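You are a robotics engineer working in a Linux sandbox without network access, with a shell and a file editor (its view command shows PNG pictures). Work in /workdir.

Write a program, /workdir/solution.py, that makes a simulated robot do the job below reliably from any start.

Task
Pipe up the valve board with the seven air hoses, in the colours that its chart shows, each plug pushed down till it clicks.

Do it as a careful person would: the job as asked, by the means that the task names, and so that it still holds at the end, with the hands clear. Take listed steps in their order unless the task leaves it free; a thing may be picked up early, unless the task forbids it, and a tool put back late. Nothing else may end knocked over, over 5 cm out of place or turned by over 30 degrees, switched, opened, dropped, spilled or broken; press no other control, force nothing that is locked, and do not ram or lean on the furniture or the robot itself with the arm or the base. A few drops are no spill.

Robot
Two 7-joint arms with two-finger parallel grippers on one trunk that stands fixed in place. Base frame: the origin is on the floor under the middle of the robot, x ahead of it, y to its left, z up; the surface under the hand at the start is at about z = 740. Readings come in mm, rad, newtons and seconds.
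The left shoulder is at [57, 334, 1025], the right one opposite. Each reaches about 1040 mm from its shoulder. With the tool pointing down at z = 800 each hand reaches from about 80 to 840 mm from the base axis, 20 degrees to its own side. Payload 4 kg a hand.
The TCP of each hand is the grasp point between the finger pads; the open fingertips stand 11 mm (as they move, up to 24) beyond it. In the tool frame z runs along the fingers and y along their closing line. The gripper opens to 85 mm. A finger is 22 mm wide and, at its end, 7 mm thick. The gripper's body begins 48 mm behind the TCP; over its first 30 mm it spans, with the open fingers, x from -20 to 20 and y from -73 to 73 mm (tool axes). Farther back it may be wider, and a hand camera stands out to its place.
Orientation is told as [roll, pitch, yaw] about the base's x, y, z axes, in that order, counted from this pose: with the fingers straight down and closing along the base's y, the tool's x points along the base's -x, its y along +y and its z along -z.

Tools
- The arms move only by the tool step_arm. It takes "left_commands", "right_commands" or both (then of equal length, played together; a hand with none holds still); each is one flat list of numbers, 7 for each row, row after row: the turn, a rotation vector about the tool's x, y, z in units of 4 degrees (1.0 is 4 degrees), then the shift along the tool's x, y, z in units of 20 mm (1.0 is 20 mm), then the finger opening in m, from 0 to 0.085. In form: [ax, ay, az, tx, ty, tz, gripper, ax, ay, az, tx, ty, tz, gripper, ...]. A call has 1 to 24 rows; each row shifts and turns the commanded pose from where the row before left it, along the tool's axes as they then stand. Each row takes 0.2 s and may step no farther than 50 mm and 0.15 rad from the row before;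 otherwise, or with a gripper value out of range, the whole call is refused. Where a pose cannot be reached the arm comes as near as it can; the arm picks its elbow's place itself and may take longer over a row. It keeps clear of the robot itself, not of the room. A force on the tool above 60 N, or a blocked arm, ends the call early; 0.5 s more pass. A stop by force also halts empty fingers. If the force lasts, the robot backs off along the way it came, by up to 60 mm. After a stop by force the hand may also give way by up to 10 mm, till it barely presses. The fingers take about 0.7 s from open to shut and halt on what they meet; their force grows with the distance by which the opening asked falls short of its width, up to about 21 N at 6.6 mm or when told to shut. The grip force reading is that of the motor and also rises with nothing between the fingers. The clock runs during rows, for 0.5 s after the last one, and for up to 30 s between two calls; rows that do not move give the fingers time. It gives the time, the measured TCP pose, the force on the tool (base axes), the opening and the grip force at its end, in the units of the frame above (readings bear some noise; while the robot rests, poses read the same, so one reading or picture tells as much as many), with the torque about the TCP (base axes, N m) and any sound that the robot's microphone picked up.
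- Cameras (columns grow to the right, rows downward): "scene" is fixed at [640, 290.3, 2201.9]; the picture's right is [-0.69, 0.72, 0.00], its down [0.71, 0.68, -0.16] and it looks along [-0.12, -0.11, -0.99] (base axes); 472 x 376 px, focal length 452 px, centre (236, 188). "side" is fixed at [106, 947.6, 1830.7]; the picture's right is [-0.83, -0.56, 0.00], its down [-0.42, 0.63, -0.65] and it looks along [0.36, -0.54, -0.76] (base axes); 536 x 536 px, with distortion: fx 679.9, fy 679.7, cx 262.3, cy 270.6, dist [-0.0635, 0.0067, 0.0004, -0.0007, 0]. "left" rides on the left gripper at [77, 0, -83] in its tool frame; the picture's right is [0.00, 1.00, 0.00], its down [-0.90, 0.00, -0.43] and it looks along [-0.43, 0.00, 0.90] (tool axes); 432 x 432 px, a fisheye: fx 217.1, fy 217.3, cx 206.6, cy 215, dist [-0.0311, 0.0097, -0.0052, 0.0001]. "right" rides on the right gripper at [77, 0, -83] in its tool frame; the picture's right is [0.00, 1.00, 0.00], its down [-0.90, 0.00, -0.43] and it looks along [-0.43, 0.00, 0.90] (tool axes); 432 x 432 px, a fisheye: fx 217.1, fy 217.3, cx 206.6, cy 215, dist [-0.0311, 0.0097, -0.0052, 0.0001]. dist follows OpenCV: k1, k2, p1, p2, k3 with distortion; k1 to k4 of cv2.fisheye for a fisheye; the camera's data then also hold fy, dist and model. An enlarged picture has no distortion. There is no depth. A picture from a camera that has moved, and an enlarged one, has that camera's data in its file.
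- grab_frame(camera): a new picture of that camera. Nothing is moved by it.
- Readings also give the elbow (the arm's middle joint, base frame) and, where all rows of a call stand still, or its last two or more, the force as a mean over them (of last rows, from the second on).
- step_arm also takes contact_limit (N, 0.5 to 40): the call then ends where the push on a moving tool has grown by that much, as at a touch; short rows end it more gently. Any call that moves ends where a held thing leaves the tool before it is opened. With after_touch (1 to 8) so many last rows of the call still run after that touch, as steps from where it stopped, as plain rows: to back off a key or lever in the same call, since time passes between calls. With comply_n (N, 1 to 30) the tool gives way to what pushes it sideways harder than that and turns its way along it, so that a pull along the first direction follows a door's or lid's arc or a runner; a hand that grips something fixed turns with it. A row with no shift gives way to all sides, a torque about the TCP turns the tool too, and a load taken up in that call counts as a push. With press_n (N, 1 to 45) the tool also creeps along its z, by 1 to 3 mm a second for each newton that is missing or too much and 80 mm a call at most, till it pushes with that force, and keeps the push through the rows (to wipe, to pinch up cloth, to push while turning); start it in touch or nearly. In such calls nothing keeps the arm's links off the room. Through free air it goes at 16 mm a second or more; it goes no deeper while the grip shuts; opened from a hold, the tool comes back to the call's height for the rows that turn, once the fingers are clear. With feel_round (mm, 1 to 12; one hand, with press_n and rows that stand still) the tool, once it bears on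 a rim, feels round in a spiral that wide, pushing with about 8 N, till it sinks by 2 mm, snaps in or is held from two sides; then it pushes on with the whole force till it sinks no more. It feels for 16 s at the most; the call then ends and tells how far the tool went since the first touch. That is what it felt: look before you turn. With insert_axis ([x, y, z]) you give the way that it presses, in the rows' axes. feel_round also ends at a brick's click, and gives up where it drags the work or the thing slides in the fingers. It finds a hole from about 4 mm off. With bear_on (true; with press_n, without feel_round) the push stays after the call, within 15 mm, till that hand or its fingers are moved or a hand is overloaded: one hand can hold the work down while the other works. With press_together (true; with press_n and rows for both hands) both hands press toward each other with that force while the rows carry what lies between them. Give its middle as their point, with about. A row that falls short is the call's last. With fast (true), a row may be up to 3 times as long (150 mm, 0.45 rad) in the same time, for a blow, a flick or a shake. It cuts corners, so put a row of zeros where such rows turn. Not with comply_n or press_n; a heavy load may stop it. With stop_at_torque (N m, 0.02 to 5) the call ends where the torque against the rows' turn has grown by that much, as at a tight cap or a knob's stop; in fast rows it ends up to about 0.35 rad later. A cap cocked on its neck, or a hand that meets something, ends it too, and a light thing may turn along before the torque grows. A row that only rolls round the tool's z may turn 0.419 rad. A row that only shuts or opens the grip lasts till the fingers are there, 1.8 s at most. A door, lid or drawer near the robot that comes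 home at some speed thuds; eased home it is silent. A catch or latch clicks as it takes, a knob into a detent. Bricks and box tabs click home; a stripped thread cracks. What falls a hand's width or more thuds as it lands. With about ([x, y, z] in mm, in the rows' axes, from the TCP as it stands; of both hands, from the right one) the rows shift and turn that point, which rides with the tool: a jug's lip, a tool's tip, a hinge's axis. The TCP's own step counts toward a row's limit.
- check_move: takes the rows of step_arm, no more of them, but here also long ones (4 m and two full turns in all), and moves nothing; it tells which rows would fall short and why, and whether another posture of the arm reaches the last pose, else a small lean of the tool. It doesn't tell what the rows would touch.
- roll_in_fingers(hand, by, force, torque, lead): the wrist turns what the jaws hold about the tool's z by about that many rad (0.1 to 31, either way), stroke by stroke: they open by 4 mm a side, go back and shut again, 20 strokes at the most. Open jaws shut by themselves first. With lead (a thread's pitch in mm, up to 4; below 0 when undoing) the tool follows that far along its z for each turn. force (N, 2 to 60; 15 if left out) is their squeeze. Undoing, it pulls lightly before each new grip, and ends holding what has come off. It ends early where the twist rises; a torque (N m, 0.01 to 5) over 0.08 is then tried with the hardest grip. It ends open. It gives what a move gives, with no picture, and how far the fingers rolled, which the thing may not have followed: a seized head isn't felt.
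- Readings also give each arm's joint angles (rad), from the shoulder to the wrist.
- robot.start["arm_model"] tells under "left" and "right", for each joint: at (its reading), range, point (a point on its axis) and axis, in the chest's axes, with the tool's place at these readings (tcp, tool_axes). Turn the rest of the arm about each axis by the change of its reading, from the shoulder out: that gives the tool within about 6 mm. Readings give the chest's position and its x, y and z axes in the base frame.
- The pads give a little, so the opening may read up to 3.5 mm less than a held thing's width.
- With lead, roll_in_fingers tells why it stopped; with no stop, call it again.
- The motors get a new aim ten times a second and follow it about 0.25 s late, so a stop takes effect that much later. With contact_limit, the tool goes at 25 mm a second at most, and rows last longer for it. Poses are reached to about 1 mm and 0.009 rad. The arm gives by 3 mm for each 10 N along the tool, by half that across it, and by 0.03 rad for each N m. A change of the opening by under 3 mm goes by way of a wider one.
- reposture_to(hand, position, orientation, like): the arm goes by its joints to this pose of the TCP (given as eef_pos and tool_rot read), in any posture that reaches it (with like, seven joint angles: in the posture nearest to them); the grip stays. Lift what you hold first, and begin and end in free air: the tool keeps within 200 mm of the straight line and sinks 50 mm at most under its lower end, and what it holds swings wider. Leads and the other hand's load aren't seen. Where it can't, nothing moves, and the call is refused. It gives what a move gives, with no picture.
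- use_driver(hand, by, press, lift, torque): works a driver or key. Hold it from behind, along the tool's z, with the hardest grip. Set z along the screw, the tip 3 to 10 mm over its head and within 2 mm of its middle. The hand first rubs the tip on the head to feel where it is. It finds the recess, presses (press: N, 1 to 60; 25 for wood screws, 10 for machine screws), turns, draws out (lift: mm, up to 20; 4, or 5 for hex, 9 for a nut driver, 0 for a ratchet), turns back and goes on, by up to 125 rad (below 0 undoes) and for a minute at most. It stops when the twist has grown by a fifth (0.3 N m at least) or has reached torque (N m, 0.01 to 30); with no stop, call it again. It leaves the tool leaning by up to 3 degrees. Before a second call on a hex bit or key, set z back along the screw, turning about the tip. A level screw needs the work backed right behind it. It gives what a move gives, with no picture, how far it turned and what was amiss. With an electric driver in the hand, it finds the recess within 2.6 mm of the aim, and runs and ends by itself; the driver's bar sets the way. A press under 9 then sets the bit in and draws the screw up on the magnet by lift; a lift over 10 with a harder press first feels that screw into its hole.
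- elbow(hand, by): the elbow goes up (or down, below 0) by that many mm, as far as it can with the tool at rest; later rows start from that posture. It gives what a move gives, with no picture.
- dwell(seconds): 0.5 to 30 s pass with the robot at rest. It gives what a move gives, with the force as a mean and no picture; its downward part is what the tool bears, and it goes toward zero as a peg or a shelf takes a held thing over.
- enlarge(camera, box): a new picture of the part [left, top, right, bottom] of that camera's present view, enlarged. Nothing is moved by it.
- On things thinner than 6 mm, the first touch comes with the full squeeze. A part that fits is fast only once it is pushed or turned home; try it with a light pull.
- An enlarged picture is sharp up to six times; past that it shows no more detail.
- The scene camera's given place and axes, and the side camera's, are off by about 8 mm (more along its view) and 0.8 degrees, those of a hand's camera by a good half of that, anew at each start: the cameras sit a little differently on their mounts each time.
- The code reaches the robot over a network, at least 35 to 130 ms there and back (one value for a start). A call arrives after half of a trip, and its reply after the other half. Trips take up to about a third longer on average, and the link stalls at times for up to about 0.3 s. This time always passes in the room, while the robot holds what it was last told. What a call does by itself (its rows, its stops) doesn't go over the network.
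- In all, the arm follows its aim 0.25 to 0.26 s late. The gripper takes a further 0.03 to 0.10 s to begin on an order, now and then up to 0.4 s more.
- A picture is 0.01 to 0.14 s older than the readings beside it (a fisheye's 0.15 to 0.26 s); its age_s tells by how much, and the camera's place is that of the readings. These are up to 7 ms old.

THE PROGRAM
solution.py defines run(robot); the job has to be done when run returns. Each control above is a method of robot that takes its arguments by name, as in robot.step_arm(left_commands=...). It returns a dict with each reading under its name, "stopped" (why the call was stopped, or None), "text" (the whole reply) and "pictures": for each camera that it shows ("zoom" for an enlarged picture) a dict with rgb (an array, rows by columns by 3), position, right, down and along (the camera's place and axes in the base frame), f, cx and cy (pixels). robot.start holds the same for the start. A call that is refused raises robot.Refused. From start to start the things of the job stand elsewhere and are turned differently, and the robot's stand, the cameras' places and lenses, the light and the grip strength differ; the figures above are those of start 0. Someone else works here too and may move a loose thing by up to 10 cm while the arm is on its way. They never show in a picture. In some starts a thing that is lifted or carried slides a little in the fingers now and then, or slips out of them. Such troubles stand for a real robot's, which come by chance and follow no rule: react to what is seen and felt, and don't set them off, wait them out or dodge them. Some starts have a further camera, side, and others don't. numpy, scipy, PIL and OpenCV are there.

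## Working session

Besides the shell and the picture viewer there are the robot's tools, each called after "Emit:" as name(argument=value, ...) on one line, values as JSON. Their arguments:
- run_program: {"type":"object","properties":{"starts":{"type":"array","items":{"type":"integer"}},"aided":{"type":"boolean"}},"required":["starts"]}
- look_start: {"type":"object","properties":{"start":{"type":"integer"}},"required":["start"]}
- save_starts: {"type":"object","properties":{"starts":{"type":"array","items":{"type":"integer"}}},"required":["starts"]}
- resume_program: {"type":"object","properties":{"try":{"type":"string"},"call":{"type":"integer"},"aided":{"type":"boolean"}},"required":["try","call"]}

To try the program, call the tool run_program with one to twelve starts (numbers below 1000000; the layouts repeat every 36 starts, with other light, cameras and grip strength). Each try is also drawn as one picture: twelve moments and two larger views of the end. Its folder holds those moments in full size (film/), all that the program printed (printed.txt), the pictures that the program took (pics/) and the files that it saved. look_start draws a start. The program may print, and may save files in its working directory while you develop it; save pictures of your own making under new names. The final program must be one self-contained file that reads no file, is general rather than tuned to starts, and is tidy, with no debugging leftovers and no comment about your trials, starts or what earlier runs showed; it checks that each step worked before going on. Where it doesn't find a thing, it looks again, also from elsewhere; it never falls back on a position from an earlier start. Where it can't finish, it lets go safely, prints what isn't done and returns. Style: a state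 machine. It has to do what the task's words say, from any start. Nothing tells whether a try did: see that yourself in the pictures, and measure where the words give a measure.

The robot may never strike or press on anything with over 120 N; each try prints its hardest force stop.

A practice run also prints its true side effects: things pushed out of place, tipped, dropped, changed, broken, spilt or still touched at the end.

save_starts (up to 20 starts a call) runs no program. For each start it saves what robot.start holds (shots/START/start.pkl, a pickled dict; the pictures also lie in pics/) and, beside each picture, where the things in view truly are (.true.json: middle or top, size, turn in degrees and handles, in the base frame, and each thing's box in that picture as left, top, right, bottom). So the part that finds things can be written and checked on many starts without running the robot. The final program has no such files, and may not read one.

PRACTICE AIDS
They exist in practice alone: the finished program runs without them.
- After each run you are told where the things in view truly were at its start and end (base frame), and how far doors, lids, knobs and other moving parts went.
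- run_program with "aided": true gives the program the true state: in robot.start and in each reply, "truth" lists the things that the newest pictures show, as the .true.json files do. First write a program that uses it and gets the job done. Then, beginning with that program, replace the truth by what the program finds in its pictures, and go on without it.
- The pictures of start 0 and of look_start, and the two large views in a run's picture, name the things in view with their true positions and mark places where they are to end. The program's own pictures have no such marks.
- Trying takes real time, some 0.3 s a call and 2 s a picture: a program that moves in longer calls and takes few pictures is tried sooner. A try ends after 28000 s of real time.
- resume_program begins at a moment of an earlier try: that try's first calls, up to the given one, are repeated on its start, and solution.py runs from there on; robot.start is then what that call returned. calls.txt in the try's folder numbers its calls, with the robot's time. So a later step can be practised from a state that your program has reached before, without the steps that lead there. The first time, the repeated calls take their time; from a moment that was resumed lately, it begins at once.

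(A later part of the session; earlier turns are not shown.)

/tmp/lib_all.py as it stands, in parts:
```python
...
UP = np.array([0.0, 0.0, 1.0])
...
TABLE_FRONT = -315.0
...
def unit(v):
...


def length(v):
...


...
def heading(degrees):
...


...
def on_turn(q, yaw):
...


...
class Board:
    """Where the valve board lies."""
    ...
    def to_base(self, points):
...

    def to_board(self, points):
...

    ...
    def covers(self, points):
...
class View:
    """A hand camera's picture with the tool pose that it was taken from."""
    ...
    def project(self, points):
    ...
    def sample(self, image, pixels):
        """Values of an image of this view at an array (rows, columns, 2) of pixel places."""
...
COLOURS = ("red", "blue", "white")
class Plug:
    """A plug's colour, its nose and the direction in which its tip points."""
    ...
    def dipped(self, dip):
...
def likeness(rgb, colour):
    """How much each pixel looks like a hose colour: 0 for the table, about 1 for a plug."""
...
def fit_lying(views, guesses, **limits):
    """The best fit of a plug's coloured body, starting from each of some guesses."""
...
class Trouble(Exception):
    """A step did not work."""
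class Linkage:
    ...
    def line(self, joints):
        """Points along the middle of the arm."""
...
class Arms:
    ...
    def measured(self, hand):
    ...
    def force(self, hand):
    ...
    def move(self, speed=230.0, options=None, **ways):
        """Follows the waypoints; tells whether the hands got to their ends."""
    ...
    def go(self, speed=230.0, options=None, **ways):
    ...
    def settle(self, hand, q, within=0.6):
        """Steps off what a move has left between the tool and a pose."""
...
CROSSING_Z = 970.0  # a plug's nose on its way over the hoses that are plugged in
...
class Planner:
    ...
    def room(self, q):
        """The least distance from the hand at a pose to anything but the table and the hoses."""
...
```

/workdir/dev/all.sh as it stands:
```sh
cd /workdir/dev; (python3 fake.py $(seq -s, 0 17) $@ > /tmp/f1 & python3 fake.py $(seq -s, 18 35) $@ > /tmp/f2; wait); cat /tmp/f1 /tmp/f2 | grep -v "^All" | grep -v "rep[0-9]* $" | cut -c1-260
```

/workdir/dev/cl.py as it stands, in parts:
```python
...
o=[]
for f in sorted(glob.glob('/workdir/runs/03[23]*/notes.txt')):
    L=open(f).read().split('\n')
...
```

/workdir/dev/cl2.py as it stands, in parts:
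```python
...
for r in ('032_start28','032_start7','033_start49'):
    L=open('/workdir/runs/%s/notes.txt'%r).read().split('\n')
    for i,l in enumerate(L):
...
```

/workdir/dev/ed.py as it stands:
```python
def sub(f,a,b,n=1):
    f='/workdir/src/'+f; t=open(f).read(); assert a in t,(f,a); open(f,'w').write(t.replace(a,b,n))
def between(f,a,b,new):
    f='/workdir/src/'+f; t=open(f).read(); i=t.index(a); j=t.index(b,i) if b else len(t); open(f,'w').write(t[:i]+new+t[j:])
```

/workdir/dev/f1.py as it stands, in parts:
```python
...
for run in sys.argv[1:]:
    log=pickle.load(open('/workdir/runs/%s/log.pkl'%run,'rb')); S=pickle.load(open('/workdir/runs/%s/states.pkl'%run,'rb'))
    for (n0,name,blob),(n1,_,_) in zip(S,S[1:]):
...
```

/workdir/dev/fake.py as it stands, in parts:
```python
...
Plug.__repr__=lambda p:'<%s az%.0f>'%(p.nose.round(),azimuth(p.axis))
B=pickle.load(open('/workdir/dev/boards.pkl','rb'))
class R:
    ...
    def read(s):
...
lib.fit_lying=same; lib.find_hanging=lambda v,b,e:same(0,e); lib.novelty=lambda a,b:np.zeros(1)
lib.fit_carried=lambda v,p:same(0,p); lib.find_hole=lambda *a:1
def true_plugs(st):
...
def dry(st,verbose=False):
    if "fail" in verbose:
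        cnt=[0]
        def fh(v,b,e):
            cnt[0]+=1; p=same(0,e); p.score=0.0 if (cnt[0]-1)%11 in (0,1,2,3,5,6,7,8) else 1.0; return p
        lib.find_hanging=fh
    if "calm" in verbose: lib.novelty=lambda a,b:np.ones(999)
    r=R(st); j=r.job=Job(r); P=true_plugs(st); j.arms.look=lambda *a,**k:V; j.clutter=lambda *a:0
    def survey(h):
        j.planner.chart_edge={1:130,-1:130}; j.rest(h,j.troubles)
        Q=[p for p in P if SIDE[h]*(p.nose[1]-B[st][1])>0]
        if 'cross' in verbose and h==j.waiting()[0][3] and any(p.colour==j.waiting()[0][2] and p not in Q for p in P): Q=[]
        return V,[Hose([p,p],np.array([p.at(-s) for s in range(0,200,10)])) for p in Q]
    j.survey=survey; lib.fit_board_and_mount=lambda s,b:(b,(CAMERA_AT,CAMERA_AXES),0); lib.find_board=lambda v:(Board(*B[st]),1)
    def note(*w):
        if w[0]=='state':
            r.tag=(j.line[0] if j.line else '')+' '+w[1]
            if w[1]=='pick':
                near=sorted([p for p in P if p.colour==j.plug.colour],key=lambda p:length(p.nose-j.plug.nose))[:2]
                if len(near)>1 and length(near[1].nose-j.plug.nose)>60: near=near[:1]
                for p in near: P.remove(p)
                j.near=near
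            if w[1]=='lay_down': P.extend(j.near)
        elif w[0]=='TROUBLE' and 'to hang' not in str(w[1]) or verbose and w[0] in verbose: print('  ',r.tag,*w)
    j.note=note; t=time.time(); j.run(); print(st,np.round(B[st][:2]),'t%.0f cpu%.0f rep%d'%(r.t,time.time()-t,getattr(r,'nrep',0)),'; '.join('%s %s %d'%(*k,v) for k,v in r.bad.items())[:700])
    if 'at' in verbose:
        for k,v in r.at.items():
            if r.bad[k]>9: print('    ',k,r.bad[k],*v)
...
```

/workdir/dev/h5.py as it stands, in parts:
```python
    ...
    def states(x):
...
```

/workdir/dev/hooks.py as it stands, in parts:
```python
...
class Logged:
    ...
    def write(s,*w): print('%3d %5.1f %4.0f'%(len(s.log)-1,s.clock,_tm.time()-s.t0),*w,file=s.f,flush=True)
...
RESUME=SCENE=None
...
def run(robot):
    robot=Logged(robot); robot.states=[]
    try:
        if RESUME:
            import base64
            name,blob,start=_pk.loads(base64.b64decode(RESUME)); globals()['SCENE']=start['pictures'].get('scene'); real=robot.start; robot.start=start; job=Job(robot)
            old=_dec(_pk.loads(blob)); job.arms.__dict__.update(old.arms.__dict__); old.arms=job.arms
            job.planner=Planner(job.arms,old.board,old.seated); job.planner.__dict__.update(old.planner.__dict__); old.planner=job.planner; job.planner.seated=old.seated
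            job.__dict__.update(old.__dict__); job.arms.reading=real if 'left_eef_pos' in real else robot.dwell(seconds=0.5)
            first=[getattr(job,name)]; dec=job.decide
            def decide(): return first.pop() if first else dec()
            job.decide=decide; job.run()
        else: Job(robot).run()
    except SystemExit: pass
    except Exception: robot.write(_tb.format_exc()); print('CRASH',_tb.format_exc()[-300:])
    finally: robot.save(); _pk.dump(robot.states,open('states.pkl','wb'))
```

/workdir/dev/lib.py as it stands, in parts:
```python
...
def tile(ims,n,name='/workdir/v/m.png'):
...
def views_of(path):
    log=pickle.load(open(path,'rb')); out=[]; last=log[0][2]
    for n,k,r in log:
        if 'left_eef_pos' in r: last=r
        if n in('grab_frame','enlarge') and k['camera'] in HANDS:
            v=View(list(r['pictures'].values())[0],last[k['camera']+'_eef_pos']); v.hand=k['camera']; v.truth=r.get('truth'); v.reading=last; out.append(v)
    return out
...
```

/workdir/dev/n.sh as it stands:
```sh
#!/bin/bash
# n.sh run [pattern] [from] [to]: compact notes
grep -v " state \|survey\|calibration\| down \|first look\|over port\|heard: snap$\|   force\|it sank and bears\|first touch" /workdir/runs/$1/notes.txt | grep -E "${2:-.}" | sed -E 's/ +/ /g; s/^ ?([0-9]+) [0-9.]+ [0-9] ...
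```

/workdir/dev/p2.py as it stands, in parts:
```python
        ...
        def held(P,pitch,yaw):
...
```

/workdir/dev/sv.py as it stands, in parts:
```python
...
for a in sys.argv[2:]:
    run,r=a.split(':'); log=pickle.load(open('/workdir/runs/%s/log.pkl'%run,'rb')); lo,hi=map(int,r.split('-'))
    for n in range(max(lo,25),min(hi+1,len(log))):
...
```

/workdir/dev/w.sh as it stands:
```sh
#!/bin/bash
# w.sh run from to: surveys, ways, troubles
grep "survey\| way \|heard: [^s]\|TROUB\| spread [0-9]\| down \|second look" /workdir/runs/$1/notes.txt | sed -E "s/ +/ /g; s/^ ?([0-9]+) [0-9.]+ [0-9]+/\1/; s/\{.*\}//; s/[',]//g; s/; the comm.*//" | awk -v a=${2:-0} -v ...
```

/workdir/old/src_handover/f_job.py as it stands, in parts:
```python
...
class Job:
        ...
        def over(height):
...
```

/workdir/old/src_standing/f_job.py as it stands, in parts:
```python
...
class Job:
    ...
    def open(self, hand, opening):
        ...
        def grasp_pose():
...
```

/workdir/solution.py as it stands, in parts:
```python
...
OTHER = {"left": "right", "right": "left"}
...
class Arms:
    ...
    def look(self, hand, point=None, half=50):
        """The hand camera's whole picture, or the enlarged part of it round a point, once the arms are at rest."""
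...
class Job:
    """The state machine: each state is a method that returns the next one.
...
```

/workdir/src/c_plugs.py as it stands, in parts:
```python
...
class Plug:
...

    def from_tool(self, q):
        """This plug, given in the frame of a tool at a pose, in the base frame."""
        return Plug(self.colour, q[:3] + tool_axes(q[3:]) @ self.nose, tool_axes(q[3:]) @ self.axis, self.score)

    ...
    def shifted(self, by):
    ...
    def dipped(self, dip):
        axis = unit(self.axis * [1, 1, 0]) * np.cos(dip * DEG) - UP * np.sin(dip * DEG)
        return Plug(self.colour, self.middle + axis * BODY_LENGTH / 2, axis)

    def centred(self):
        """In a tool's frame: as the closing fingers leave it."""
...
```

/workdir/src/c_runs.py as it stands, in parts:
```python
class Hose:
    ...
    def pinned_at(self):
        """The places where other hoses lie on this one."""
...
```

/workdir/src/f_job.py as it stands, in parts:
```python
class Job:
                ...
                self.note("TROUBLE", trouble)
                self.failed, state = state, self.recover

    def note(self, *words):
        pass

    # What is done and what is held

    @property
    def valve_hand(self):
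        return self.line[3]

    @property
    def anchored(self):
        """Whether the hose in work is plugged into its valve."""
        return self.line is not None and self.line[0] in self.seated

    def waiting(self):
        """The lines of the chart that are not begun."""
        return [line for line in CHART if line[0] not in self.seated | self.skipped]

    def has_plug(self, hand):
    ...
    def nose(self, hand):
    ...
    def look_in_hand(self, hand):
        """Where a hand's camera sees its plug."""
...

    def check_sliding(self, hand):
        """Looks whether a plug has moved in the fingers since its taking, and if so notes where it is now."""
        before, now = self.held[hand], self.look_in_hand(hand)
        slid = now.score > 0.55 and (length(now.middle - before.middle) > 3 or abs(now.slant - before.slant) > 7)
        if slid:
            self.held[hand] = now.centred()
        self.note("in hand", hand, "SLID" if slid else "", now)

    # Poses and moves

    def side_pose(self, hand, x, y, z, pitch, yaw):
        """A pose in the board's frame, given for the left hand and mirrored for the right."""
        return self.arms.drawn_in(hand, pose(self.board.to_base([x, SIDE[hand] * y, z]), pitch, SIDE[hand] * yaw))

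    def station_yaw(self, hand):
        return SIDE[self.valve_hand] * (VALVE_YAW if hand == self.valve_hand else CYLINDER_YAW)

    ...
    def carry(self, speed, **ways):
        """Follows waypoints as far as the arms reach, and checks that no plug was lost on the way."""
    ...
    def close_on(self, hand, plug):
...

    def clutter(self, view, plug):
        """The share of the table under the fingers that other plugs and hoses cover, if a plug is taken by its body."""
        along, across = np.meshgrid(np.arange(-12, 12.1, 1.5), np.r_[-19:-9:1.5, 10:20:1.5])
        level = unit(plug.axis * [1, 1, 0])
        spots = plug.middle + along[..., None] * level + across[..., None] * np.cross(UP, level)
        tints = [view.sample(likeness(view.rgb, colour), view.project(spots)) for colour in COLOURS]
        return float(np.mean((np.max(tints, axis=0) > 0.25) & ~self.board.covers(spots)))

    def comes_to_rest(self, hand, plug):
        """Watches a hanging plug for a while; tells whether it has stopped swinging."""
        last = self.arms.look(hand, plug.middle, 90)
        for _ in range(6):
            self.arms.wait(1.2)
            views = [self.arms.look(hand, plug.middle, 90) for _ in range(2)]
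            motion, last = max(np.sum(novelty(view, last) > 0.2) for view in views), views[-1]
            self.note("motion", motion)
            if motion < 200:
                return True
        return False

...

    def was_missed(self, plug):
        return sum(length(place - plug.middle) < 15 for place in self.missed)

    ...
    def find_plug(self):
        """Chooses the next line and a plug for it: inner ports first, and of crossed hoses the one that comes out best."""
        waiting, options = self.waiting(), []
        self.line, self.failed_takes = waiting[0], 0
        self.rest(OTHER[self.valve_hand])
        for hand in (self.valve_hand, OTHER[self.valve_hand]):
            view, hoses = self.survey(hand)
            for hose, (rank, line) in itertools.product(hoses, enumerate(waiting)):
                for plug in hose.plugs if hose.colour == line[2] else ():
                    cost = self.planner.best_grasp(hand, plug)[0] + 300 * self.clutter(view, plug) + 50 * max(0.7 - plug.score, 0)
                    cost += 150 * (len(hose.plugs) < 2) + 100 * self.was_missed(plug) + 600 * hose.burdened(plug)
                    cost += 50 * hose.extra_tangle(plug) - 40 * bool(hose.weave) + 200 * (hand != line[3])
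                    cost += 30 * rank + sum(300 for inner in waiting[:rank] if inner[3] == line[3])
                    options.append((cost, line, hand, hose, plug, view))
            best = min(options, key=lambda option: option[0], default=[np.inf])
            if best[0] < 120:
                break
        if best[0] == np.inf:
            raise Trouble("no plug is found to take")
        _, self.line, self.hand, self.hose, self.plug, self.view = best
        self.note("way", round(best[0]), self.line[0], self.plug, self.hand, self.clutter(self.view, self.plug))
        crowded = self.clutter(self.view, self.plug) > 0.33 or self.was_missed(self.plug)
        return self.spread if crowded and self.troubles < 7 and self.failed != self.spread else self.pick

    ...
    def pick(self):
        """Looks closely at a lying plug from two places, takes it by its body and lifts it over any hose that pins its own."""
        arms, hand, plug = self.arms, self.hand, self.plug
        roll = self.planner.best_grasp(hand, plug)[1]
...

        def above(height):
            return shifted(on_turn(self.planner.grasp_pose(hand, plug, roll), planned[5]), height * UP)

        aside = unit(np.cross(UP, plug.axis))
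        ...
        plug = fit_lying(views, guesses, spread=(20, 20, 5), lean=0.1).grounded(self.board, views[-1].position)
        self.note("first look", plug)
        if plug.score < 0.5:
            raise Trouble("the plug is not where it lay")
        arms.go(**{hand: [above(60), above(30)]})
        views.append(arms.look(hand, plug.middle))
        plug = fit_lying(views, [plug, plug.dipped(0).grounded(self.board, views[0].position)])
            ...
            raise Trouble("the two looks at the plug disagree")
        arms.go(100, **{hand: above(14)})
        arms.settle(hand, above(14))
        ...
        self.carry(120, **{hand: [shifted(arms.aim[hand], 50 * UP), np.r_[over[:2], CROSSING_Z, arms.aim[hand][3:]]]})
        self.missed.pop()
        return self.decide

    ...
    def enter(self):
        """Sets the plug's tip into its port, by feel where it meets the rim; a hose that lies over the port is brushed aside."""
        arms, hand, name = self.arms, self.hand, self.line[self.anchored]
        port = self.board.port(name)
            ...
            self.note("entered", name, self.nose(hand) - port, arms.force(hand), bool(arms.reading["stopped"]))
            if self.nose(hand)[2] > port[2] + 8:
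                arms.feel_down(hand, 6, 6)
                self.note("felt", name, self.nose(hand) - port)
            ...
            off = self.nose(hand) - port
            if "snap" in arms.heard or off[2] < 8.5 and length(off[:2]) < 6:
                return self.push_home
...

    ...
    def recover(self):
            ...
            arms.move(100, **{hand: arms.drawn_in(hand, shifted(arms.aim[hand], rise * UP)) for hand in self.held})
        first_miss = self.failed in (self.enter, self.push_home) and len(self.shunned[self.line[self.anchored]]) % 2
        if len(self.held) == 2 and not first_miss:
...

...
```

View /workdir/v/m.png

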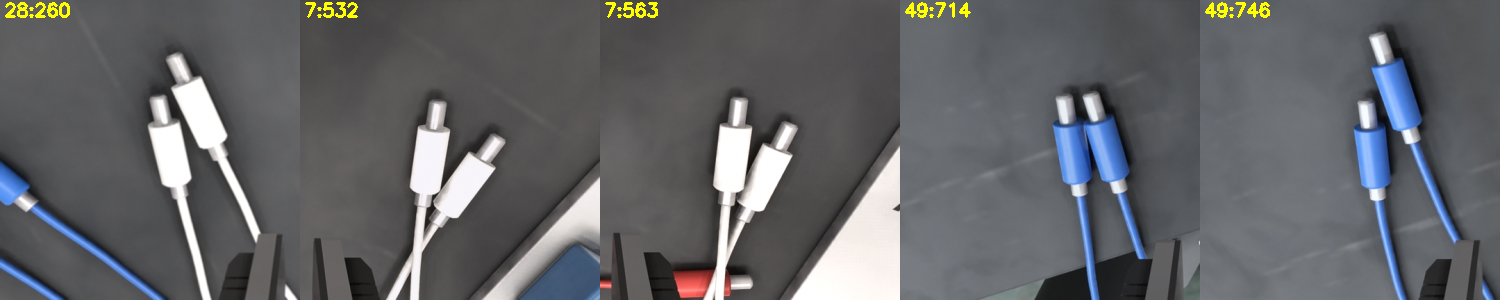

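```bash
cd /workdir && W=140 dev/w.sh 033_start49 0 760 | grep -v "second look\| down " | head -30; cat > dev/h9.py <<'E'
# lift paths (board frame) of woven picks
from lib import *
import sys
B=pickle.load(open('/workdir/dev/boards.pkl','rb'))
for run in sys.argv[1:]:
    log=pickle.load(open('/workdir/runs/%s/log.pkl'%run,'rb')); L=open('/workdir/runs/%s/notes.txt'%run).read().split('\n')
    bl=[l for l in L if 'calibration left' in l][0]; import re
    o=[float(x) for x in re.findall(r'-?\d+\.?\d*',bl.split('left')[1])]; b=Board(o[1],o[2],o[4])
    for i,l in enumerate(L):
        if ' way ' in l and '<' in l:
            hand=l.split()[-2]; sv=[x for x in L[i-3:i] if 'survey '+hand in x][-1]
            if "U" not in sv.split('}')[1]: continue
            try: n=int([x for x in L[i:i+14] if 'state hang' in x][0].split()[0])
            except: continue
            P=[log[k][2][hand+'_eef_pos'] for k in range(n-1,n+6) if hand+'_eef_pos' in log[k][2]]
            P=[p for j,p in enumerate(P) if j==0 or length(np.subtract(p,P[j-1]))>5]
            print(run[9:],n,hand[0],re.sub(r"[',]","",sv.split('}')[1]),l.split('<')[1].split()[0],*[b.to_board(p).round().astype(int).tolist() for p in P[:4]])
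E
./py dev/h9.py $(ls runs | grep 033_)
```

```text
32 survey left  [(white 2 UU) (blue 2 ) (red 2 ) (blue 2 OO)]
32 way -40 2A <blue [708.8 308.1 746.5] az-70 dip0 s0.74> left 0.0
146 survey right  [(white 2 ) (white 2 OUOU) (blue 2 OUOU)]
146 way -33 2B <white [ 416. -198. 746.5] az100 dip-0 s0.87> right 0.0
157 refused right [ 423.1 -307.3 1410.3 0. 55. -145. ] it found no way there; nothing moved
273 survey left  [(white 2 ) (red 2 ) (blue 2 )]
273 way 0 1B <white [609.5 296.7 746.5] az-90 dip0 s0.94> left 0.0
397 survey left  [(red 2 ) (blue 2 )]
397 way 0 1A <blue [540.5 326.7 746.5] az-90 dip0 s0.70> left 0.0
497 survey right  [(white 2 ) (blue 1 ) (blue 1 )]
498 survey left  [(red 2 )]
498 way 30 P <red [457.1 318. 746.5] az-100 dip0 s0.71> left 0.0
596 survey right  [(white 2 ) (blue 1 ) (blue 1 )]
597 survey left  [(white 1 )]
597 way 330 3B <white [ 661.7 -177.6 746.5] az70 dip-0 s0.93> right 0.0
695 survey right  [(blue 1 ) (blue 1 )]
696 survey left  []
696 way 342 3A <blue [ 409.7 -326.7 746.5] az-10 dip0 s0.47> right 0.5
696 spread 167.26 [ 330.5 -299.4 767.4 10. 0. -210.3] [70. 0. 0.]
702 TROUBLE the hose was missed
707 survey right  [(blue 1 ) (blue 1 )]
710 survey left  []
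710 way 337 3A <blue [ 410.6 -327.5 746.5] az-20 dip0 s0.43> right 0.48
727 survey right  [(blue 1 ) (blue 1 )]
730 survey left  []
730 way 340 3A <blue [ 406.7 -341.7 746.5] az-10 dip0 s0.50> right 0.49
730 spread 126.06 [ 352.6 -332.1 764.8 0. 0. -190. ] [70. 0. 0.]
742 survey right  [(blue 2 ) (white 1 )]
742 way 44 3A <blue [ 457.1 -318.5 746.5] az-20 dip0 s0.72> right 0.13
759 survey right  [(blue 2 )]
41 42 l  [(white 2 OU) (blue 2 OU) (blue 2 ) (red 2 )] blue [-158, 260, 767] [-100, 402, 970] [-98, 403, 1412] [-117, 6, 1413]
49 44 l  [(white 2 UU) (blue 2 ) (red 2 ) (blue 2 OO)] blue [49, 262, 765] [49, 262, 969] [49, 262, 1411] [-166, -45, 1411]
49 157 r  [(white 2 ) (white 2 OUOU) (blue 2 OUOU)] white [-234, -273, 765] [-231, -382, 971] [-233, -367, 1410] [-166, -71, 1410]
50 42 l  [(white 2 ) (blue 2 OO) (blue 2 ) (red 2 UU)] blue [-106, 305, 766] [-105, 305, 971] [-106, 305, 1411] [-167, -44, 1411]
51 44 l  [(white 2 ) (blue 2 UOUU) (blue 2 ) (red 2 OUOO) (white 1 )] blue [0, 237, 766] [0, 239, 971] [0, 237, 1413] [-216, 6, 1413]
51 246 l  [(white 2 ) (blue 2 UOUU) (red 2 OOUO)] white [-80, 273, 767] [-80, 274, 971] [-80, 274, 1413] [-216, 5, 1413]
51 632 l  [(blue 2 UOUU) (red 2 OOUO)] blue [-128, 288, 767] [-191, 360, 971] [-193, 359, 1413] [-217, 6, 1413]
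53 44 l  [(white 2 UUUO) (blue 2 ) (blue 2 OUOO) (red 2 ) (white 1 )] blue [-185, 239, 765] [-187, 239, 970] [-184, 240, 1412] [-217, -46, 1412]
53 257 l  [(white 2 UUUO) (blue 2 OUOO) (red 2 )] white [-88, 274, 766] [-21, 355, 970] [-20, 355, 1412] [-216, -44, 1412]
56 42 l  [(white 2 UU) (red 2 ) (blue 2 OO) (blue 2 )] blue [-115, 242, 768] [-115, 243, 970] [-115, 242, 1413] [-117, -43, 1413]
60 40 l  [(white 2 ) (blue 2 OO) (blue 2 ) (red 2 UU)] blue [-122, 280, 767] [-121, 281, 970] [-122, 281, 1414] [-117, 56, 1413]
62 42 l  [(white 2 ) (blue 2 OU) (blue 2 ) (red 2 OU) (white 1 )] blue [-134, 274, 767] [-177, 367, 971] [-179, 365, 1413] [-217, -44, 1413]
63 42 l  [(white 2 ) (red 2 OU) (blue 2 OU) (blue 2 )] blue [-151, 248, 767] [-227, 412, 972] [-225, 413, 1412] [-116, 58, 1412]
63 159 r  [(white 2 OOUU) (white 2 ) (blue 2 OUUO)] white [0, -274, 765] [-92, -372, 969] [-94, -375, 1412] [-116, 28, 1412]
67 136 r  [(white 2 ) (white 2 OU) (blue 2 UO)] white [-201, -246, 764] [-119, -331, 970] [-117, -330, 1411] [-117, 27, 1410]
68 42 l  [(white 2 UO) (blue 2 ) (blue 2 OU) (red 2 ) (white 1 )] blue [-169, 257, 764] [-81, 357, 969] [-83, 357, 1410] [-116, 5, 1411]
```

```bash
cd /workdir && cat > dev/e40.py <<'E'
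from ed import *
between('f_job.py','    def clutter(self','    def comes_to_rest','')
open('/workdir/src/c_runs.py','a').write('''

def beside(view, board, plug, reach):
    """A map in mm of what other plugs and hoses cover along a lying plug, and its columns that the fingers pass over."""
    along, across = np.mgrid[-reach:reach + 1, -26:27]
    level = unit(plug.axis * [1, 1, 0])
    spots = plug.middle + along[..., None] * level + across[..., None] * np.cross(UP, level)
    tints = [view.sample(likeness(view.rgb, colour), view.project(spots)) for colour in COLOURS]
    return (np.max(tints, axis=0) > 0.25) & ~board.covers(spots), np.abs(np.abs(across[0]) - 14.5) < 5


def clutter(view, board, plug):
    """The share of the table under the fingers that is covered, if a plug is taken by its body."""
    covered, fingers = beside(view, board, plug, 12)
    return float(covered[:, fingers].mean())


def landings(view, board, plug):
    """Shifts along a lying plug at which the fingers may come down, by how clear of other plugs and how near they are."""
    covered, fingers = beside(view, board, plug, 50)
    bulky = cv2.morphologyEx(covered.astype(np.uint8), cv2.MORPH_OPEN, cv2.getStructuringElement(cv2.MORPH_ELLIPSE, (7, 7)))
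    under = np.convolve(bulky[:, fingers].sum(axis=1), np.ones(27), "same")
    return sorted(range(-36, 37, 3), key=lambda shift: under[50 + shift] + 0.7 * abs(shift))
''')
t=open('/workdir/src/f_job.py').read().replace('self.clutter(self.view, ','clutter(self.view, self.board, ').replace('self.clutter(view, ','clutter(view, self.board, ')
open('/workdir/src/f_job.py','w').write(t)
sub('f_job.py','''        crowded = clutter(self.view, self.board, self.plug) > 0.33 or self.was_missed(self.plug)
        return self.spread if crowded and self.troubles < 7 and self.failed != self.spread else self.pick
''','''        return self.spread if self.was_missed(self.plug) and self.troubles < 7 and self.failed != self.spread else self.pick
''')
E
./py dev/e40.py; cat > dev/ld.py <<'E'
from lib import *
import re,sys
B=pickle.load(open('/workdir/dev/boards.pkl','rb')); ims=[]; n0=0
for d in sorted(glob.glob('/workdir/runs/03[23]*')):
    L=open(d+'/notes.txt').read().split('\n'); log=pickle.load(open(d+'/log.pkl','rb'))
    o=[float(x) for x in re.findall(r'-?\d+\.?\d*',[l for l in L if 'calibration left' in l][0].split('left')[1])]; b=Board(o[1],o[2],o[4])
    for l in L:
        if 'first look' in l:
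            n=int(l.split()[0]); x=[float(x) for x in re.findall(r'-?\d+\.?\d*',l.split('<')[1])]; h=log[n][1]['camera']
            v=View(log[n][2]['pictures']['zoom'],[log[k][2] for k in range(n,0,-1) if h+'_eef_pos' in log[k][2]][0][h+'_eef_pos'])
            p=Plug(l.split('<')[1].split()[0],x[:3],heading(x[3])); p=fit_lying([v],[p.dipped(x[4])],spread=(20,20,0.5),lean=0.1)
            s=landings(v,b,p)[0]
            if s==0: n0+=1; continue
            im=v.rgb.copy(); lv=unit(p.axis*[1,1,0]); ac=np.cross(UP,lv)
            for sg in (-1,1): cv2.polylines(im,[v.project([p.middle+(s+a)*lv+sg*c*ac for a,c in((-11,10.5),(11,10.5),(11,17.5),(-11,17.5))]).astype(np.int32)],True,(0,255,0),2)
            im=cv2.resize(im,(240,240),interpolation=cv2.INTER_AREA); cv2.putText(im,'%s:%d %d'%(d[-2:],n,s),(4,16),0,0.5,(255,255,0),1); ims.append(im)
print(n0,len(ims)); tile(ims[:24],6)
E
./py dev/ld.py
```

```text
125 29
```

View /workdir/v/m.png

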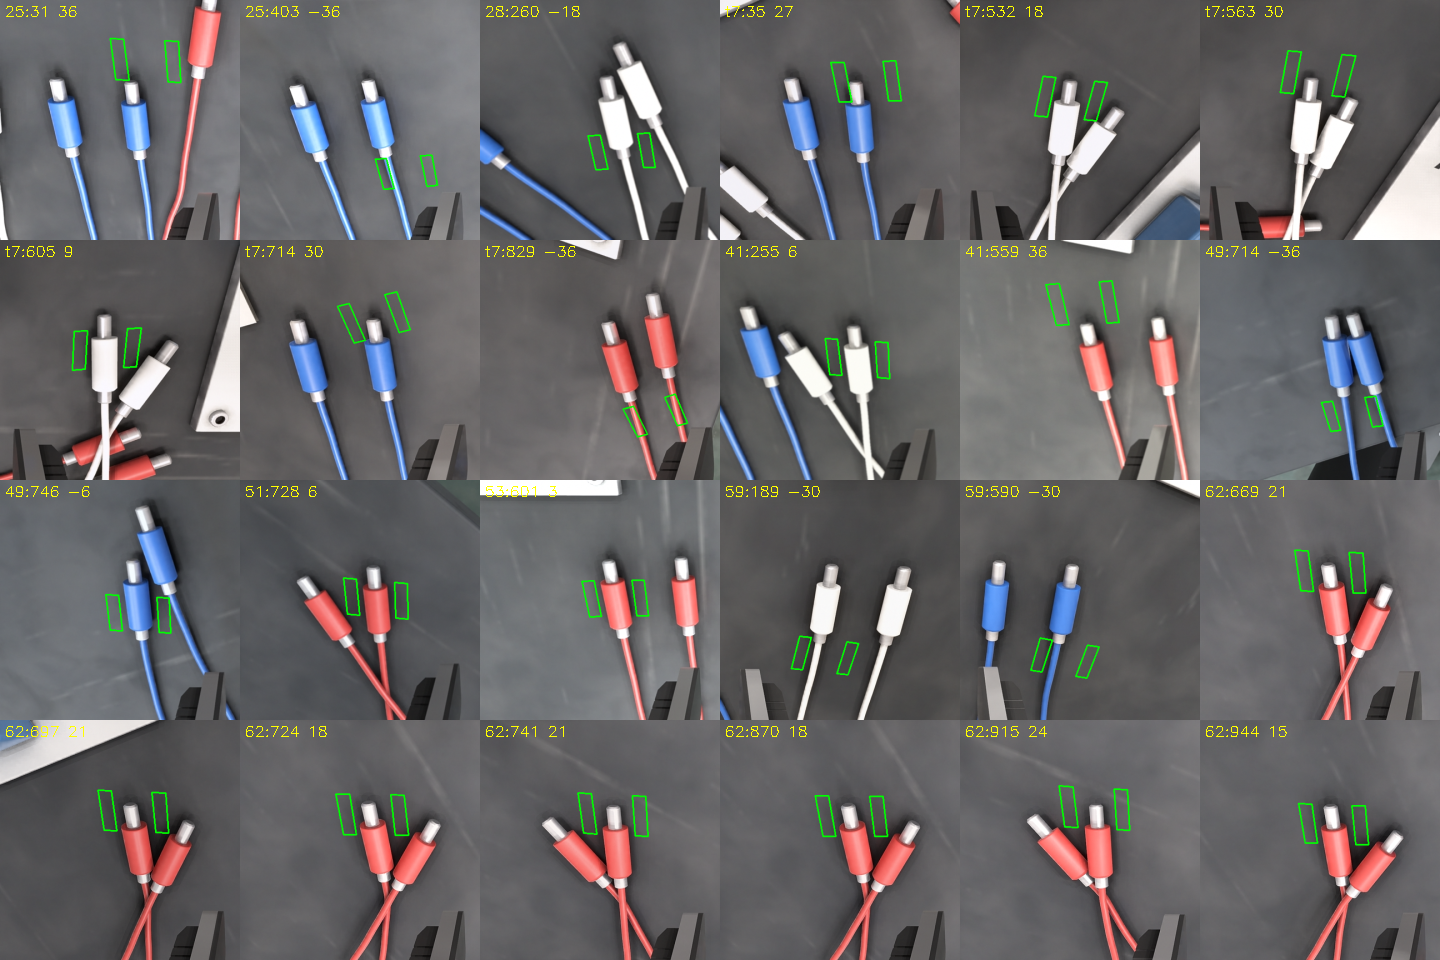

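```bash
cd /workdir && cat > dev/e41.py <<'E'
from ed import *
sub('f_job.py','''        """Looks closely at a lying plug from two places, takes it by its body and lifts it over any hose that pins its own."""''',
'''        """Looks closely at a lying plug from two places and takes it by its body, sliding onto it past a neighbour."""''')
sub('f_job.py','''        def above(height):
            return shifted(on_turn(self.planner.grasp_pose(hand, plug, roll), planned[5]), height * UP)
''','''        def above(height, shift=0.0):
            q = self.planner.grasp_pose(hand, plug.shifted(shift * plug.level), roll)
            return shifted(on_turn(q, planned[5]), height * UP)
''')
sub('f_job.py','''        arms.go(**{hand: [above(60), above(30)]})
''','''        shift = next((shift for shift in landings(views[0], self.board, plug) if self.planner.room(above(0, shift)) > -3), 0)
        arms.go(**{hand: [above(60), above(30)]})
''')
between('f_job.py','        arms.go(100, **{hand: above(14)})','        self.missed.pop()','''        arms.go(100, **{hand: above(15, shift)})
        arms.settle(hand, above(15, shift))
        arms.move(options={"contact_limit": 6}, **{hand: above(0, shift)})
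        self.note("down", shift, arms.measured(hand) - above(0, shift), arms.force(hand), bool(arms.reading["stopped"]))
        if arms.measured(hand)[2] > above(5, shift)[2]:
            raise Trouble("a finger has come down on something")
        if abs(shift) > 6:
            arms.move(options={"contact_limit": 5}, **{hand: shifted(arms.aim[hand], (3 * np.sign(shift) - shift) * plug.level)})
            self.note("slid", arms.measured(hand) - above(0), arms.force(hand), bool(arms.reading["stopped"]))
        self.close_on(hand, plug)
        self.carry(120, **{hand: [shifted(arms.aim[hand], 50 * UP), np.r_[self.lifting_place(), arms.aim[hand][3:]]]})
''')
sub('f_job.py','''    def was_missed(self''','''    def lifting_place(self):
        """Where a picked plug goes first: straight up, or over what pins its hose, which must not drop off the table."""
        if not self.hose.pinned_at():
            return np.r_[self.arms.aim[self.hand][:2], CROSSING_Z]
        x, y, _ = self.board.to_board(np.mean(self.hose.pinned_at(), axis=0))
        return self.board.to_base([max(x, TABLE_FRONT + 175), np.clip(y, -400, 400), CROSSING_Z])

    def was_missed(self''')
sub('c_plugs.py','''    def from_tool(self''','''    @property
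    def level(self):
        """The direction of the tip as seen from above."""
        return unit(self.axis * [1, 1, 0])

    def from_tool(self''')
sub('c_plugs.py','axis = unit(self.axis * [1, 1, 0]) * np.cos','axis = self.level * np.cos')
sub('c_runs.py','''    level = unit(plug.axis * [1, 1, 0])
    spots = plug.middle + along[..., None] * level + across[..., None] * np.cross(UP, level)''','''    spots = plug.middle + along[..., None] * plug.level + across[..., None] * np.cross(UP, plug.level)''')
between('f_job.py','    def check_sliding','    # Poses and moves','''    def check_sliding(self, hand):
        """Looks where a plug is in the fingers, and goes by that if it has moved there or has missed its port before."""
        before, now = self.held[hand], self.look_in_hand(hand)
        moved = length(now.middle - before.middle) > 3 or abs(now.slant - before.slant) > 7
        if now.score > 0.55 and (moved or self.port in self.shunned):
            self.held[hand] = now.centred()
        self.note("in hand", hand, "MOVED" if moved else "", now)

''')
sub('f_job.py','''    def waiting(self)''','''    @property
    def port(self):
        """The name of the port that is to be plugged next."""
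        return self.line[self.anchored]

    def waiting(self)''')
t=open('/workdir/src/f_job.py').read().replace('self.hand, self.line[self.anchored]','self.hand, self.port').replace('self.shunned[self.line[self.anchored]]','self.shunned[self.port]'); open('/workdir/src/f_job.py','w').write(t)
sub('f_job.py','''            if self.nose(hand)[2] > port[2] + 8:
''','''            touch = self.nose(hand)[2] - port[2]
            if touch > 8:
''')
sub('f_job.py','off[2] < 8.5 and length','off[2] < max(8.5, touch - 5) and length')
E
./py dev/e41.py; sed -i 's/; j.clutter=lambda \*a:0//; s/^lib.fit_carried=/lib.clutter=lambda *a:0; lib.landings=lambda *a:[18]; lib.fit_carried=/' dev/fake.py; bash dev/all.sh | head -20; ./build.sh 033_start62 663
```

```text
0 [696. 112.] t744 cpu4 rep52 1B bring_to_valve elbowwall 1; P bring_to_valve elbowwall 1
1 [752. 112.] t760 cpu4 rep52  locate_board lj3 78
3 [656. -88.] t746 cpu4 rep52  locate_board rj3 69
8 [596. -32.] t743 cpu4 rep52  locate_board rj3 71
16 [644. -88.] t744 cpu4 rep52  locate_board rj3 77
18 [700.  68.] t751 cpu4 rep53  locate_board lj3 81;  locate_board ldev 180
21 [656. -84.] t746 cpu4 rep52  locate_board rj3 74
32 [596.   8.] t744 cpu4 rep52  locate_board lj3 80
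33 [604. -44.] t745 cpu4 rep52  locate_board rj3 77
resume at decide
1795 solution.py
```

```bash
cd /workdir && cat dev/x7.py; cat > build.sh <<'E'
#!/bin/bash
# build.sh ["run:call run:call ..."] [xfile] -> development build, optionally able to resume the job states saved at those calls
cd /workdir; cat src/[a-y]_*.py dev/hooks.py > solution.py
if [ -n "$1" ]; then python3 - $1 <<'P'
import sys,pickle,base64,numpy as np
out={}
for a in sys.argv[1:]:
    run,call=a.split(':'); call=int(call); d='/workdir/runs/'+run; S=[s for s in pickle.load(open(d+'/states.pkl','rb')) if s[0]==call][0]
    log=pickle.load(open(d+'/log.pkl','rb')); st={k:v for k,v in log[0][2].items() if k!='truth'}
    st['pictures']={k:{**v,'rgb':np.zeros((432,432,0),np.uint8)} for k,v in st['pictures'].items() if k in('left','right','scene')}
    clock=[r['clock'] for _,_,r in log[:call+1] if 'clock' in r][-1]; out[clock]=(S[1],S[2],st); print(a,'resume at',S[1],clock)
t=open('solution.py').read().replace('#RESUME','RESUME=%r'%base64.b64encode(pickle.dumps(out))); open('solution.py','w').write(t)
P
fi
[ -n "$2" ] && cat dev/$2.py >> solution.py
python3 -m py_compile solution.py && wc -l solution.py
E
python3 - <<'E'
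t=open('/workdir/dev/hooks.py').read()
t=t.replace("name,blob,start=_pk.loads(base64.b64decode(RESUME));","all_=_pk.loads(base64.b64decode(RESUME)); name,blob,start=all_[min(all_,key=lambda c:abs(c-robot.start.get('clock',0)))];")
open('/workdir/dev/hooks.py','w').write(t)
open('/workdir/dev/x8.py','w').write('''
def _stop(self):
    self.note("peek"); self.arms.look(OTHER[next(iter(self.held))]); raise SystemExit
Job.change_places=_stop
''')
E
grep "state find_plug" runs/033_start49/notes.txt | sed -n 2p; ./build.sh "033_start62:663 032_start7:524 032_start28:253 033_start49:703 033_start49:$(grep "state find_plug" runs/033_start49/notes.txt | sed -n 2p | awk '{print $1}')" x8
```

```text
# first lift only: hoist to the station, put the hose away is not needed; survey the side with the other hand's help
_tk=Job.take
def take(self):
    self.arms.wait(3.0); self.note('peek2')
    p=self.robot._r.start['pictures']['scene']
    d=(self.board.to_base([-100,230,760])-p['position'])@np.column_stack([p[k] for k in('right','down','along')]); u,v=(np.array([p['cx'],p['cy']])+p['f']*d[:2]/d[2]).astype(int).tolist()
    h=list(self.held)[0]
    self.robot.enlarge(camera='scene',box=[u-100,max(v-100,0),u+100,max(v-100,0)+200])
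    raise SystemExit
Job.take=take
140 235.1  254 state find_plug
033_start62:663 resume at decide 966.2
032_start7:524 resume at decide 767.8
032_start28:253 resume at decide 395.4
033_start49:703 resume at decide 1116.9
033_start49:140 resume at decide 235.1
1799 solution.py
```

Emit:
resume_program(try="033_start62", call=663)

```text
start 62: the program ran to its end; ended at 1027 s after 59 calls; force stops 0; side effects: ah red0 a is still touched; ah red0 b is still touched; ah red0 is still touched; picture: runs/034_start62/film.png
truly, at the start (base frame, mm): red air hose middle [519.0, 430.0, 745.0]; red hose plug middle [459.0, 330.0, 746.0], turned 147.0 degrees; red hose plug middle [487.0, 334.0, 748.0], turned -50.0 degrees; blue air hose middle [549.0, 449.0, 744.0]; blue hose plug middle [535.0, 343.0, 746.0], turned 6.0 degrees; blue hose plug middle [570.0, 332.0, 746.0], turned 2.0 degrees; blue air hose middle [644.0, -277.0, 743.0]; blue hose plug middle [595.0, -175.0, 746.0], turned -165.0 degrees; blue hose plug middle [633.0, -164.0, 746.0], turned 16.0 degrees; blue air hose middle [724.0, 441.0, 743.0]; blue hose plug middle [700.0, 330.0, 746.0], turned 177.0 degrees; blue hose plug middle [739.0, 329.0, 746.0], turned -2.0 degrees; white air hose middle [491.0, -327.0, 743.0]; white hose plug middle [475.0, -214.0, 746.0], turned 178.0 degrees; white hose plug middle [515.0, -216.0, 746.0], turned 178.0 degrees; white air hose middle [633.0, 465.0, 743.0]
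truly, at the end (base frame, mm): red air hose middle [471.0, 22.0, 1172.0]; red hose plug middle [490.0, 34.0, 990.0], turned -27.0 degrees; red hose plug middle [491.0, -2.0, 1348.0], turned -79.0 degrees; blue air hose middle [633.0, 64.0, 825.0]; blue hose plug middle [604.0, 140.0, 810.0], turned 69.0 degrees; blue hose plug middle [704.0, 60.0, 800.0], turned -177.0 degrees; blue air hose middle [654.0, 0.0, 851.0]; blue hose plug middle [604.0, -59.0, 810.0], turned 78.0 degrees; blue hose plug middle [692.0, -65.0, 784.0], turned -85.0 degrees; blue air hose middle [704.0, 65.0, 854.0]; blue hose plug middle [704.0, 160.0, 800.0], turned 96.0 degrees; blue hose plug middle [604.0, 40.0, 810.0], turned 87.0 degrees; white air hose middle [641.0, 126.0, 847.0]; white hose plug middle [704.0, 20.0, 800.0], turned 82.0 degrees; white hose plug middle [520.0, 140.0, 810.0], turned 121.0 degrees; white air hose middle [647.0, 26.0, 849.0]
```

Emit:
resume_program(try="033_start49", call=703)

```text
start 49: the program ran to its end; ended at 1173 s after 50 calls; force stops 0; side effects: ah blue3 a is still touched; ah blue3 b is still touched; picture: runs/035_start49/film.png
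truly, at the start (base frame, mm): red air hose middle [461.0, 443.0, 743.0]; red hose plug middle [421.0, 337.0, 746.0], turned 169.0 degrees; red hose plug middle [460.0, 330.0, 746.0], turned -10.0 degrees; blue air hose middle [527.0, 450.0, 743.0]; blue hose plug middle [500.0, 340.0, 746.0], turned 176.0 degrees; blue hose plug middle [540.0, 337.0, 746.0], turned -3.0 degrees; blue air hose middle [441.0, -293.0, 744.0]; blue hose plug middle [476.0, -185.0, 746.0], turned 150.0 degrees; blue hose plug middle [518.0, -206.0, 746.0], turned 149.0 degrees; blue air hose middle [650.0, 423.0, 744.0]; blue hose plug middle [667.0, 315.0, 746.0], turned 18.0 degrees; blue hose plug middle [704.0, 319.0, 746.0], turned 20.0 degrees; white air hose middle [418.0, -316.0, 744.0]; white hose plug middle [387.0, -200.0, 746.0], turned -168.0 degrees; white hose plug middle [420.0, -210.0, 747.0], turned -155.0 degrees; white air hose middle [595.0, 419.0, 743.0]
truly, at the end (base frame, mm): red air hose middle [586.0, 175.0, 839.0]; red hose plug middle [530.0, 215.0, 808.0], turned 99.0 degrees; red hose plug middle [654.0, 215.0, 800.0], turned 165.0 degrees; blue air hose middle [622.0, 67.0, 860.0]; blue hose plug middle [556.0, 40.0, 810.0], turned 112.0 degrees; blue hose plug middle [654.0, 160.0, 800.0], turned 163.0 degrees; blue air hose middle [507.0, -36.0, 1172.0]; blue hose plug middle [491.0, 3.0, 1351.0], turned -72.0 degrees; blue hose plug middle [479.0, -37.0, 985.0], turned -83.0 degrees; blue air hose middle [581.0, 74.0, 817.0]; blue hose plug middle [555.0, 140.0, 810.0], turned 71.0 degrees; blue hose plug middle [653.0, 60.0, 800.0], turned 165.0 degrees; white air hose middle [587.0, 94.0, 843.0]; white hose plug middle [470.0, 140.0, 810.0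], turned 107.0 degrees; white hose plug middle [654.0, 19.0, 800.0], turned 8.0 degrees; white air hose middle [579.0, 45.0, 837.0]
```

Emit:
resume_program(try="032_start28", call=253)

```text
start 28: the program ran to its end; ended at 455 s after 52 calls; force stops 0; side effects: ah white4 a is still touched; ah white4 b is still touched; picture: runs/036_start28/film.png
truly, at the start (base frame, mm): red air hose middle [443.0, 372.0, 743.0]; red hose plug middle [389.0, 272.0, 746.0], turned 14.0 degrees; red hose plug middle [427.0, 260.0, 746.0], turned -18.0 degrees; blue air hose middle [536.0, 394.0, 746.0]; blue hose plug middle [476.0, 293.0, 747.0], turned 165.0 degrees; blue hose plug middle [528.0, 283.0, 746.0], turned 169.0 degrees; blue air hose middle [476.0, -326.0, 743.0]; blue hose plug middle [463.0, -213.0, 746.0], turned 176.0 degrees; blue hose plug middle [503.0, -215.0, 746.0], turned -3.0 degrees; blue air hose middle [641.0, 387.0, 743.0]; blue hose plug middle [659.0, 275.0, 746.0], turned -161.0 degrees; blue hose plug middle [697.0, 288.0, 746.0], turned 20.0 degrees; white air hose middle [386.0, -335.0, 743.0]; white hose plug middle [366.0, -223.0, 746.0], turned -180.0 degrees; white hose plug middle [406.0, -223.0, 746.0], turned 180.0 degrees; white air hose middle [542.0, 357.0, 743.0]
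truly, at the end (base frame, mm): red air hose middle [443.0, 372.0, 743.0]; red hose plug middle [389.0, 272.0, 746.0], turned 14.0 degrees; red hose plug middle [427.0, 260.0, 746.0], turned -18.0 degrees; blue air hose middle [606.0, 22.0, 902.0]; blue hose plug middle [654.0, 10.0, 800.0], turned 69.0 degrees; blue hose plug middle [555.0, 90.0, 810.0], turned 66.0 degrees; blue air hose middle [476.0, -326.0, 743.0]; blue hose plug middle [463.0, -213.0, 746.0], turned 176.0 degrees; blue hose plug middle [503.0, -215.0, 746.0], turned -3.0 degrees; blue air hose middle [641.0, 387.0, 743.0]; blue hose plug middle [659.0, 275.0, 746.0], turned -162.0 degrees; blue hose plug middle [697.0, 288.0, 746.0], turned 20.0 degrees; white air hose middle [386.0, -335.0, 743.0]; white hose plug middle [406.0, -223.0, 746.0], turned 180.0 degrees; white air hose middle [507.0, 40.0, 1171.0]; white hose plug middle [479.0, 34.0, 985.0], turned 101.0 degrees
```

Emit:
resume_program(try="033_start49", call=140)

```text
start 49: the program ran to its end; ended at 289 s after 48 calls; force stops 0; side effects: ah white2 a is still touched; ah white2 b is still touched; picture: runs/037_start49/film.png
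truly, at the start (base frame, mm): red air hose middle [461.0, 443.0, 743.0]; red hose plug middle [421.0, 337.0, 746.0], turned 169.0 degrees; red hose plug middle [460.0, 330.0, 746.0], turned -10.0 degrees; blue air hose middle [527.0, 450.0, 743.0]; blue hose plug middle [500.0, 340.0, 746.0], turned 176.0 degrees; blue hose plug middle [540.0, 337.0, 746.0], turned -3.0 degrees; blue air hose middle [441.0, -293.0, 744.0]; blue hose plug middle [476.0, -185.0, 746.0], turned 150.0 degrees; blue hose plug middle [518.0, -206.0, 746.0], turned 149.0 degrees; blue air hose middle [650.0, 423.0, 744.0]; blue hose plug middle [667.0, 315.0, 746.0], turned 18.0 degrees; blue hose plug middle [704.0, 319.0, 746.0], turned 20.0 degrees; white air hose middle [418.0, -316.0, 744.0]; white hose plug middle [387.0, -200.0, 746.0], turned -168.0 degrees; white hose plug middle [420.0, -210.0, 747.0], turned -155.0 degrees; white air hose middle [595.0, 419.0, 743.0]
truly, at the end (base frame, mm): red air hose middle [461.0, 443.0, 743.0]; red hose plug middle [421.0, 337.0, 746.0], turned 169.0 degrees; red hose plug middle [460.0, 330.0, 746.0], turned -10.0 degrees; blue air hose middle [527.0, 450.0, 743.0]; blue hose plug middle [500.0, 340.0, 746.0], turned 176.0 degrees; blue hose plug middle [540.0, 337.0, 746.0], turned -3.0 degrees; blue air hose middle [400.0, -268.0, 744.0]; blue hose plug middle [494.0, -318.0, 747.0], turned 54.0 degrees; blue hose plug middle [509.0, -301.0, 747.0], turned 179.0 degrees; blue air hose middle [580.0, 71.0, 823.0]; blue hose plug middle [555.0, 140.0, 810.0], turned 71.0 degrees; blue hose plug middle [653.0, 60.0, 800.0], turned 165.0 degrees; white air hose middle [508.0, -24.0, 1168.0]; white hose plug middle [480.0, -19.0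, 983.0], turned 67.0 degrees; white hose plug middle [491.0, 4.0, 1348.0], turned 98.0 degrees; white air hose middle [595.0, 419.0, 743.0]
```

```bash
cd /workdir; for r in 034_start62 035_start49 036_start28 037_start49; do echo == $r; grep -E " way | down |slid|TROUB|taken|STOP|heard|spread" runs/$r/notes.txt | sed -E 's/ +/ /g' | cut -c1-130; done; echo; W=130 dev/n.sh 033_start62 "3A|CLAMP|heard|TROUB|STOP" 500 665; ls runs/033_start62; grep -c pop runs/03[23]*/notes.txt | grep -v ":0"
```

```text
== 034_start62
 3 967.1 5 way 90 P <red [479.2 320.3 746.5] az-110 dip0 s0.71> left 0.3
 13 978.9 13 down 24 [-0.1 0.9 -0.3 -0.3 0.2 0. ] [-0.8 -0.3 -0.1] False
 14 980.3 15 slid [-1.5 -2. -0.3 -0.3 0.2 0.1] [ 0.3 -0.7 0.7] False
 55 1024.3 72 in hand right taken <red [ 7.9 0.2 33.5] az0 dip-58 sl32 s0.76>
== 035_start49
 7 1111.8 12 way 236 3A <blue [ 405.1 -316.3 746.5] az-30 dip0 s0.59> right 0.16
 17 1128.9 20 down -12 [ 0.8 -1. -0.3 0. -0.1 -0.2] [ 0.5 0. -0.6] False
 18 1129.9 21 slid [-1.5 0.8 -0.3 0. -0.1 -0.2] [-0.6 -0.6 0.1] False
 46 1170.2 61 in hand left taken <blue [ 8.7 0.2 32.4] az0 dip-57 sl33 s0.74>
== 036_start28
 5 401.3 8 way 8 1B <white [573.8 285. 746.5] az-110 dip0 s0.95> left 0.16
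 15 413.2 14 down -18 [-0.3 -0.4 0.3 0.1 0.1 -0. ] [-0.2 0.7 -1.2] False
 16 414.4 16 slid [ 0.8 2.6 0.3 0. 0.1 -0. ] [ 0.3 0.9 -0.4] False
 18 418.2 20 refused left [ 578.9 299.2 1410.8 0. 55. 130. ] it found no way there; nothing moved
 47 452.0 59 in hand right taken <white [ 8.7 0.2 33.5] az0 dip-57 sl33 s0.70>
== 037_start49
 6 236.4 10 way -34 2B <white [ 416. -196.5 746.5] az100 dip-0 s0.89> right 0.0
 15 249.2 17 down 0 [ 0.7 -1.2 0.5 0. 0.2 -0.1] [ 0.7 1.1 -0.4] False
 17 253.4 23 refused right [ 514.5 -307.3 1409.7 0. 55. -145. ] it found no way there; nothing moved
 43 286.1 60 in hand left taken <white [ 9.2 0.4 32.9] az0 dip-59 sl31 s0.68>

503 pushed 1A 0 [ 0.6 -0.3 -0.3] heard: snap [-2.5 0.9 17.3]
518 pushed SLIDE OUT 0 [ 0.3 -0.1 -0.1] heard: snap [-1.4 0. 17.6]
526 way 1 3A <blue [ 630.9 -151.2 746.5] az100 dip-0 s0.68> right 0.0
633 line 3A right -290 -10 [-114.9 96.4 190. ]
640 entered 3A [-0.1 -0.6 10.2] [ 1.6 -1.5 -2. ] True
641 felt 3A [1.1 1.4 2.9]
642 pushed 3A 0 [ 1.4 2. -0.6] heard: snap [-10.4 -6.4 24.5]
648 cylinder CLAMP OUT 1 11
655 entered CLAMP OUT [ 0.2 -0.3 8.7] [-0.1 -0.6 -0.8] True
656 felt CLAMP OUT [-0.4 0.1 5. ]
657 pushed CLAMP OUT 0 [-0.5 -0.1 0.2] heard: snap [-1.5 0.9 18.8]
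calls.txt
film
film.png
log.pkl
notes.txt
pics
printed.txt
solution.py
states.pkl
```

```bash
cd /workdir && python3 - <<'E'
import pickle
log=pickle.load(open('runs/033_start62/log.pkl','rb'))
print([n for n,(a,k,r) in enumerate(log) if a=='enlarge' and k['camera']=='scene' and n>630])
E
python3 dev/pics.py 480 3 033_start62:644,647,662; ls runs/033_start62/film runs/034_start62/film | tr '\n' ' '
```

```text
[644, 648, 659, 663, 847, 851, 860, 864]
runs/033_start62/film: 00_0s.png 01_51s.png 02_98s.png 03_144s.png 04_238s.png 05_333s.png 06_539s.png 07_737s.png 08_911s.png 09_1069s.png 10_1320s.png 11_1467s.png  runs/034_start62/film: 00_0s.png 01_51s.png 02_86s.png 03_112s.png 04_160s.png 05_239s.png 06_335s.png 07_478s.png 08_671s.png 09_787s.png 10_923s.png 11_1027s.png 
```

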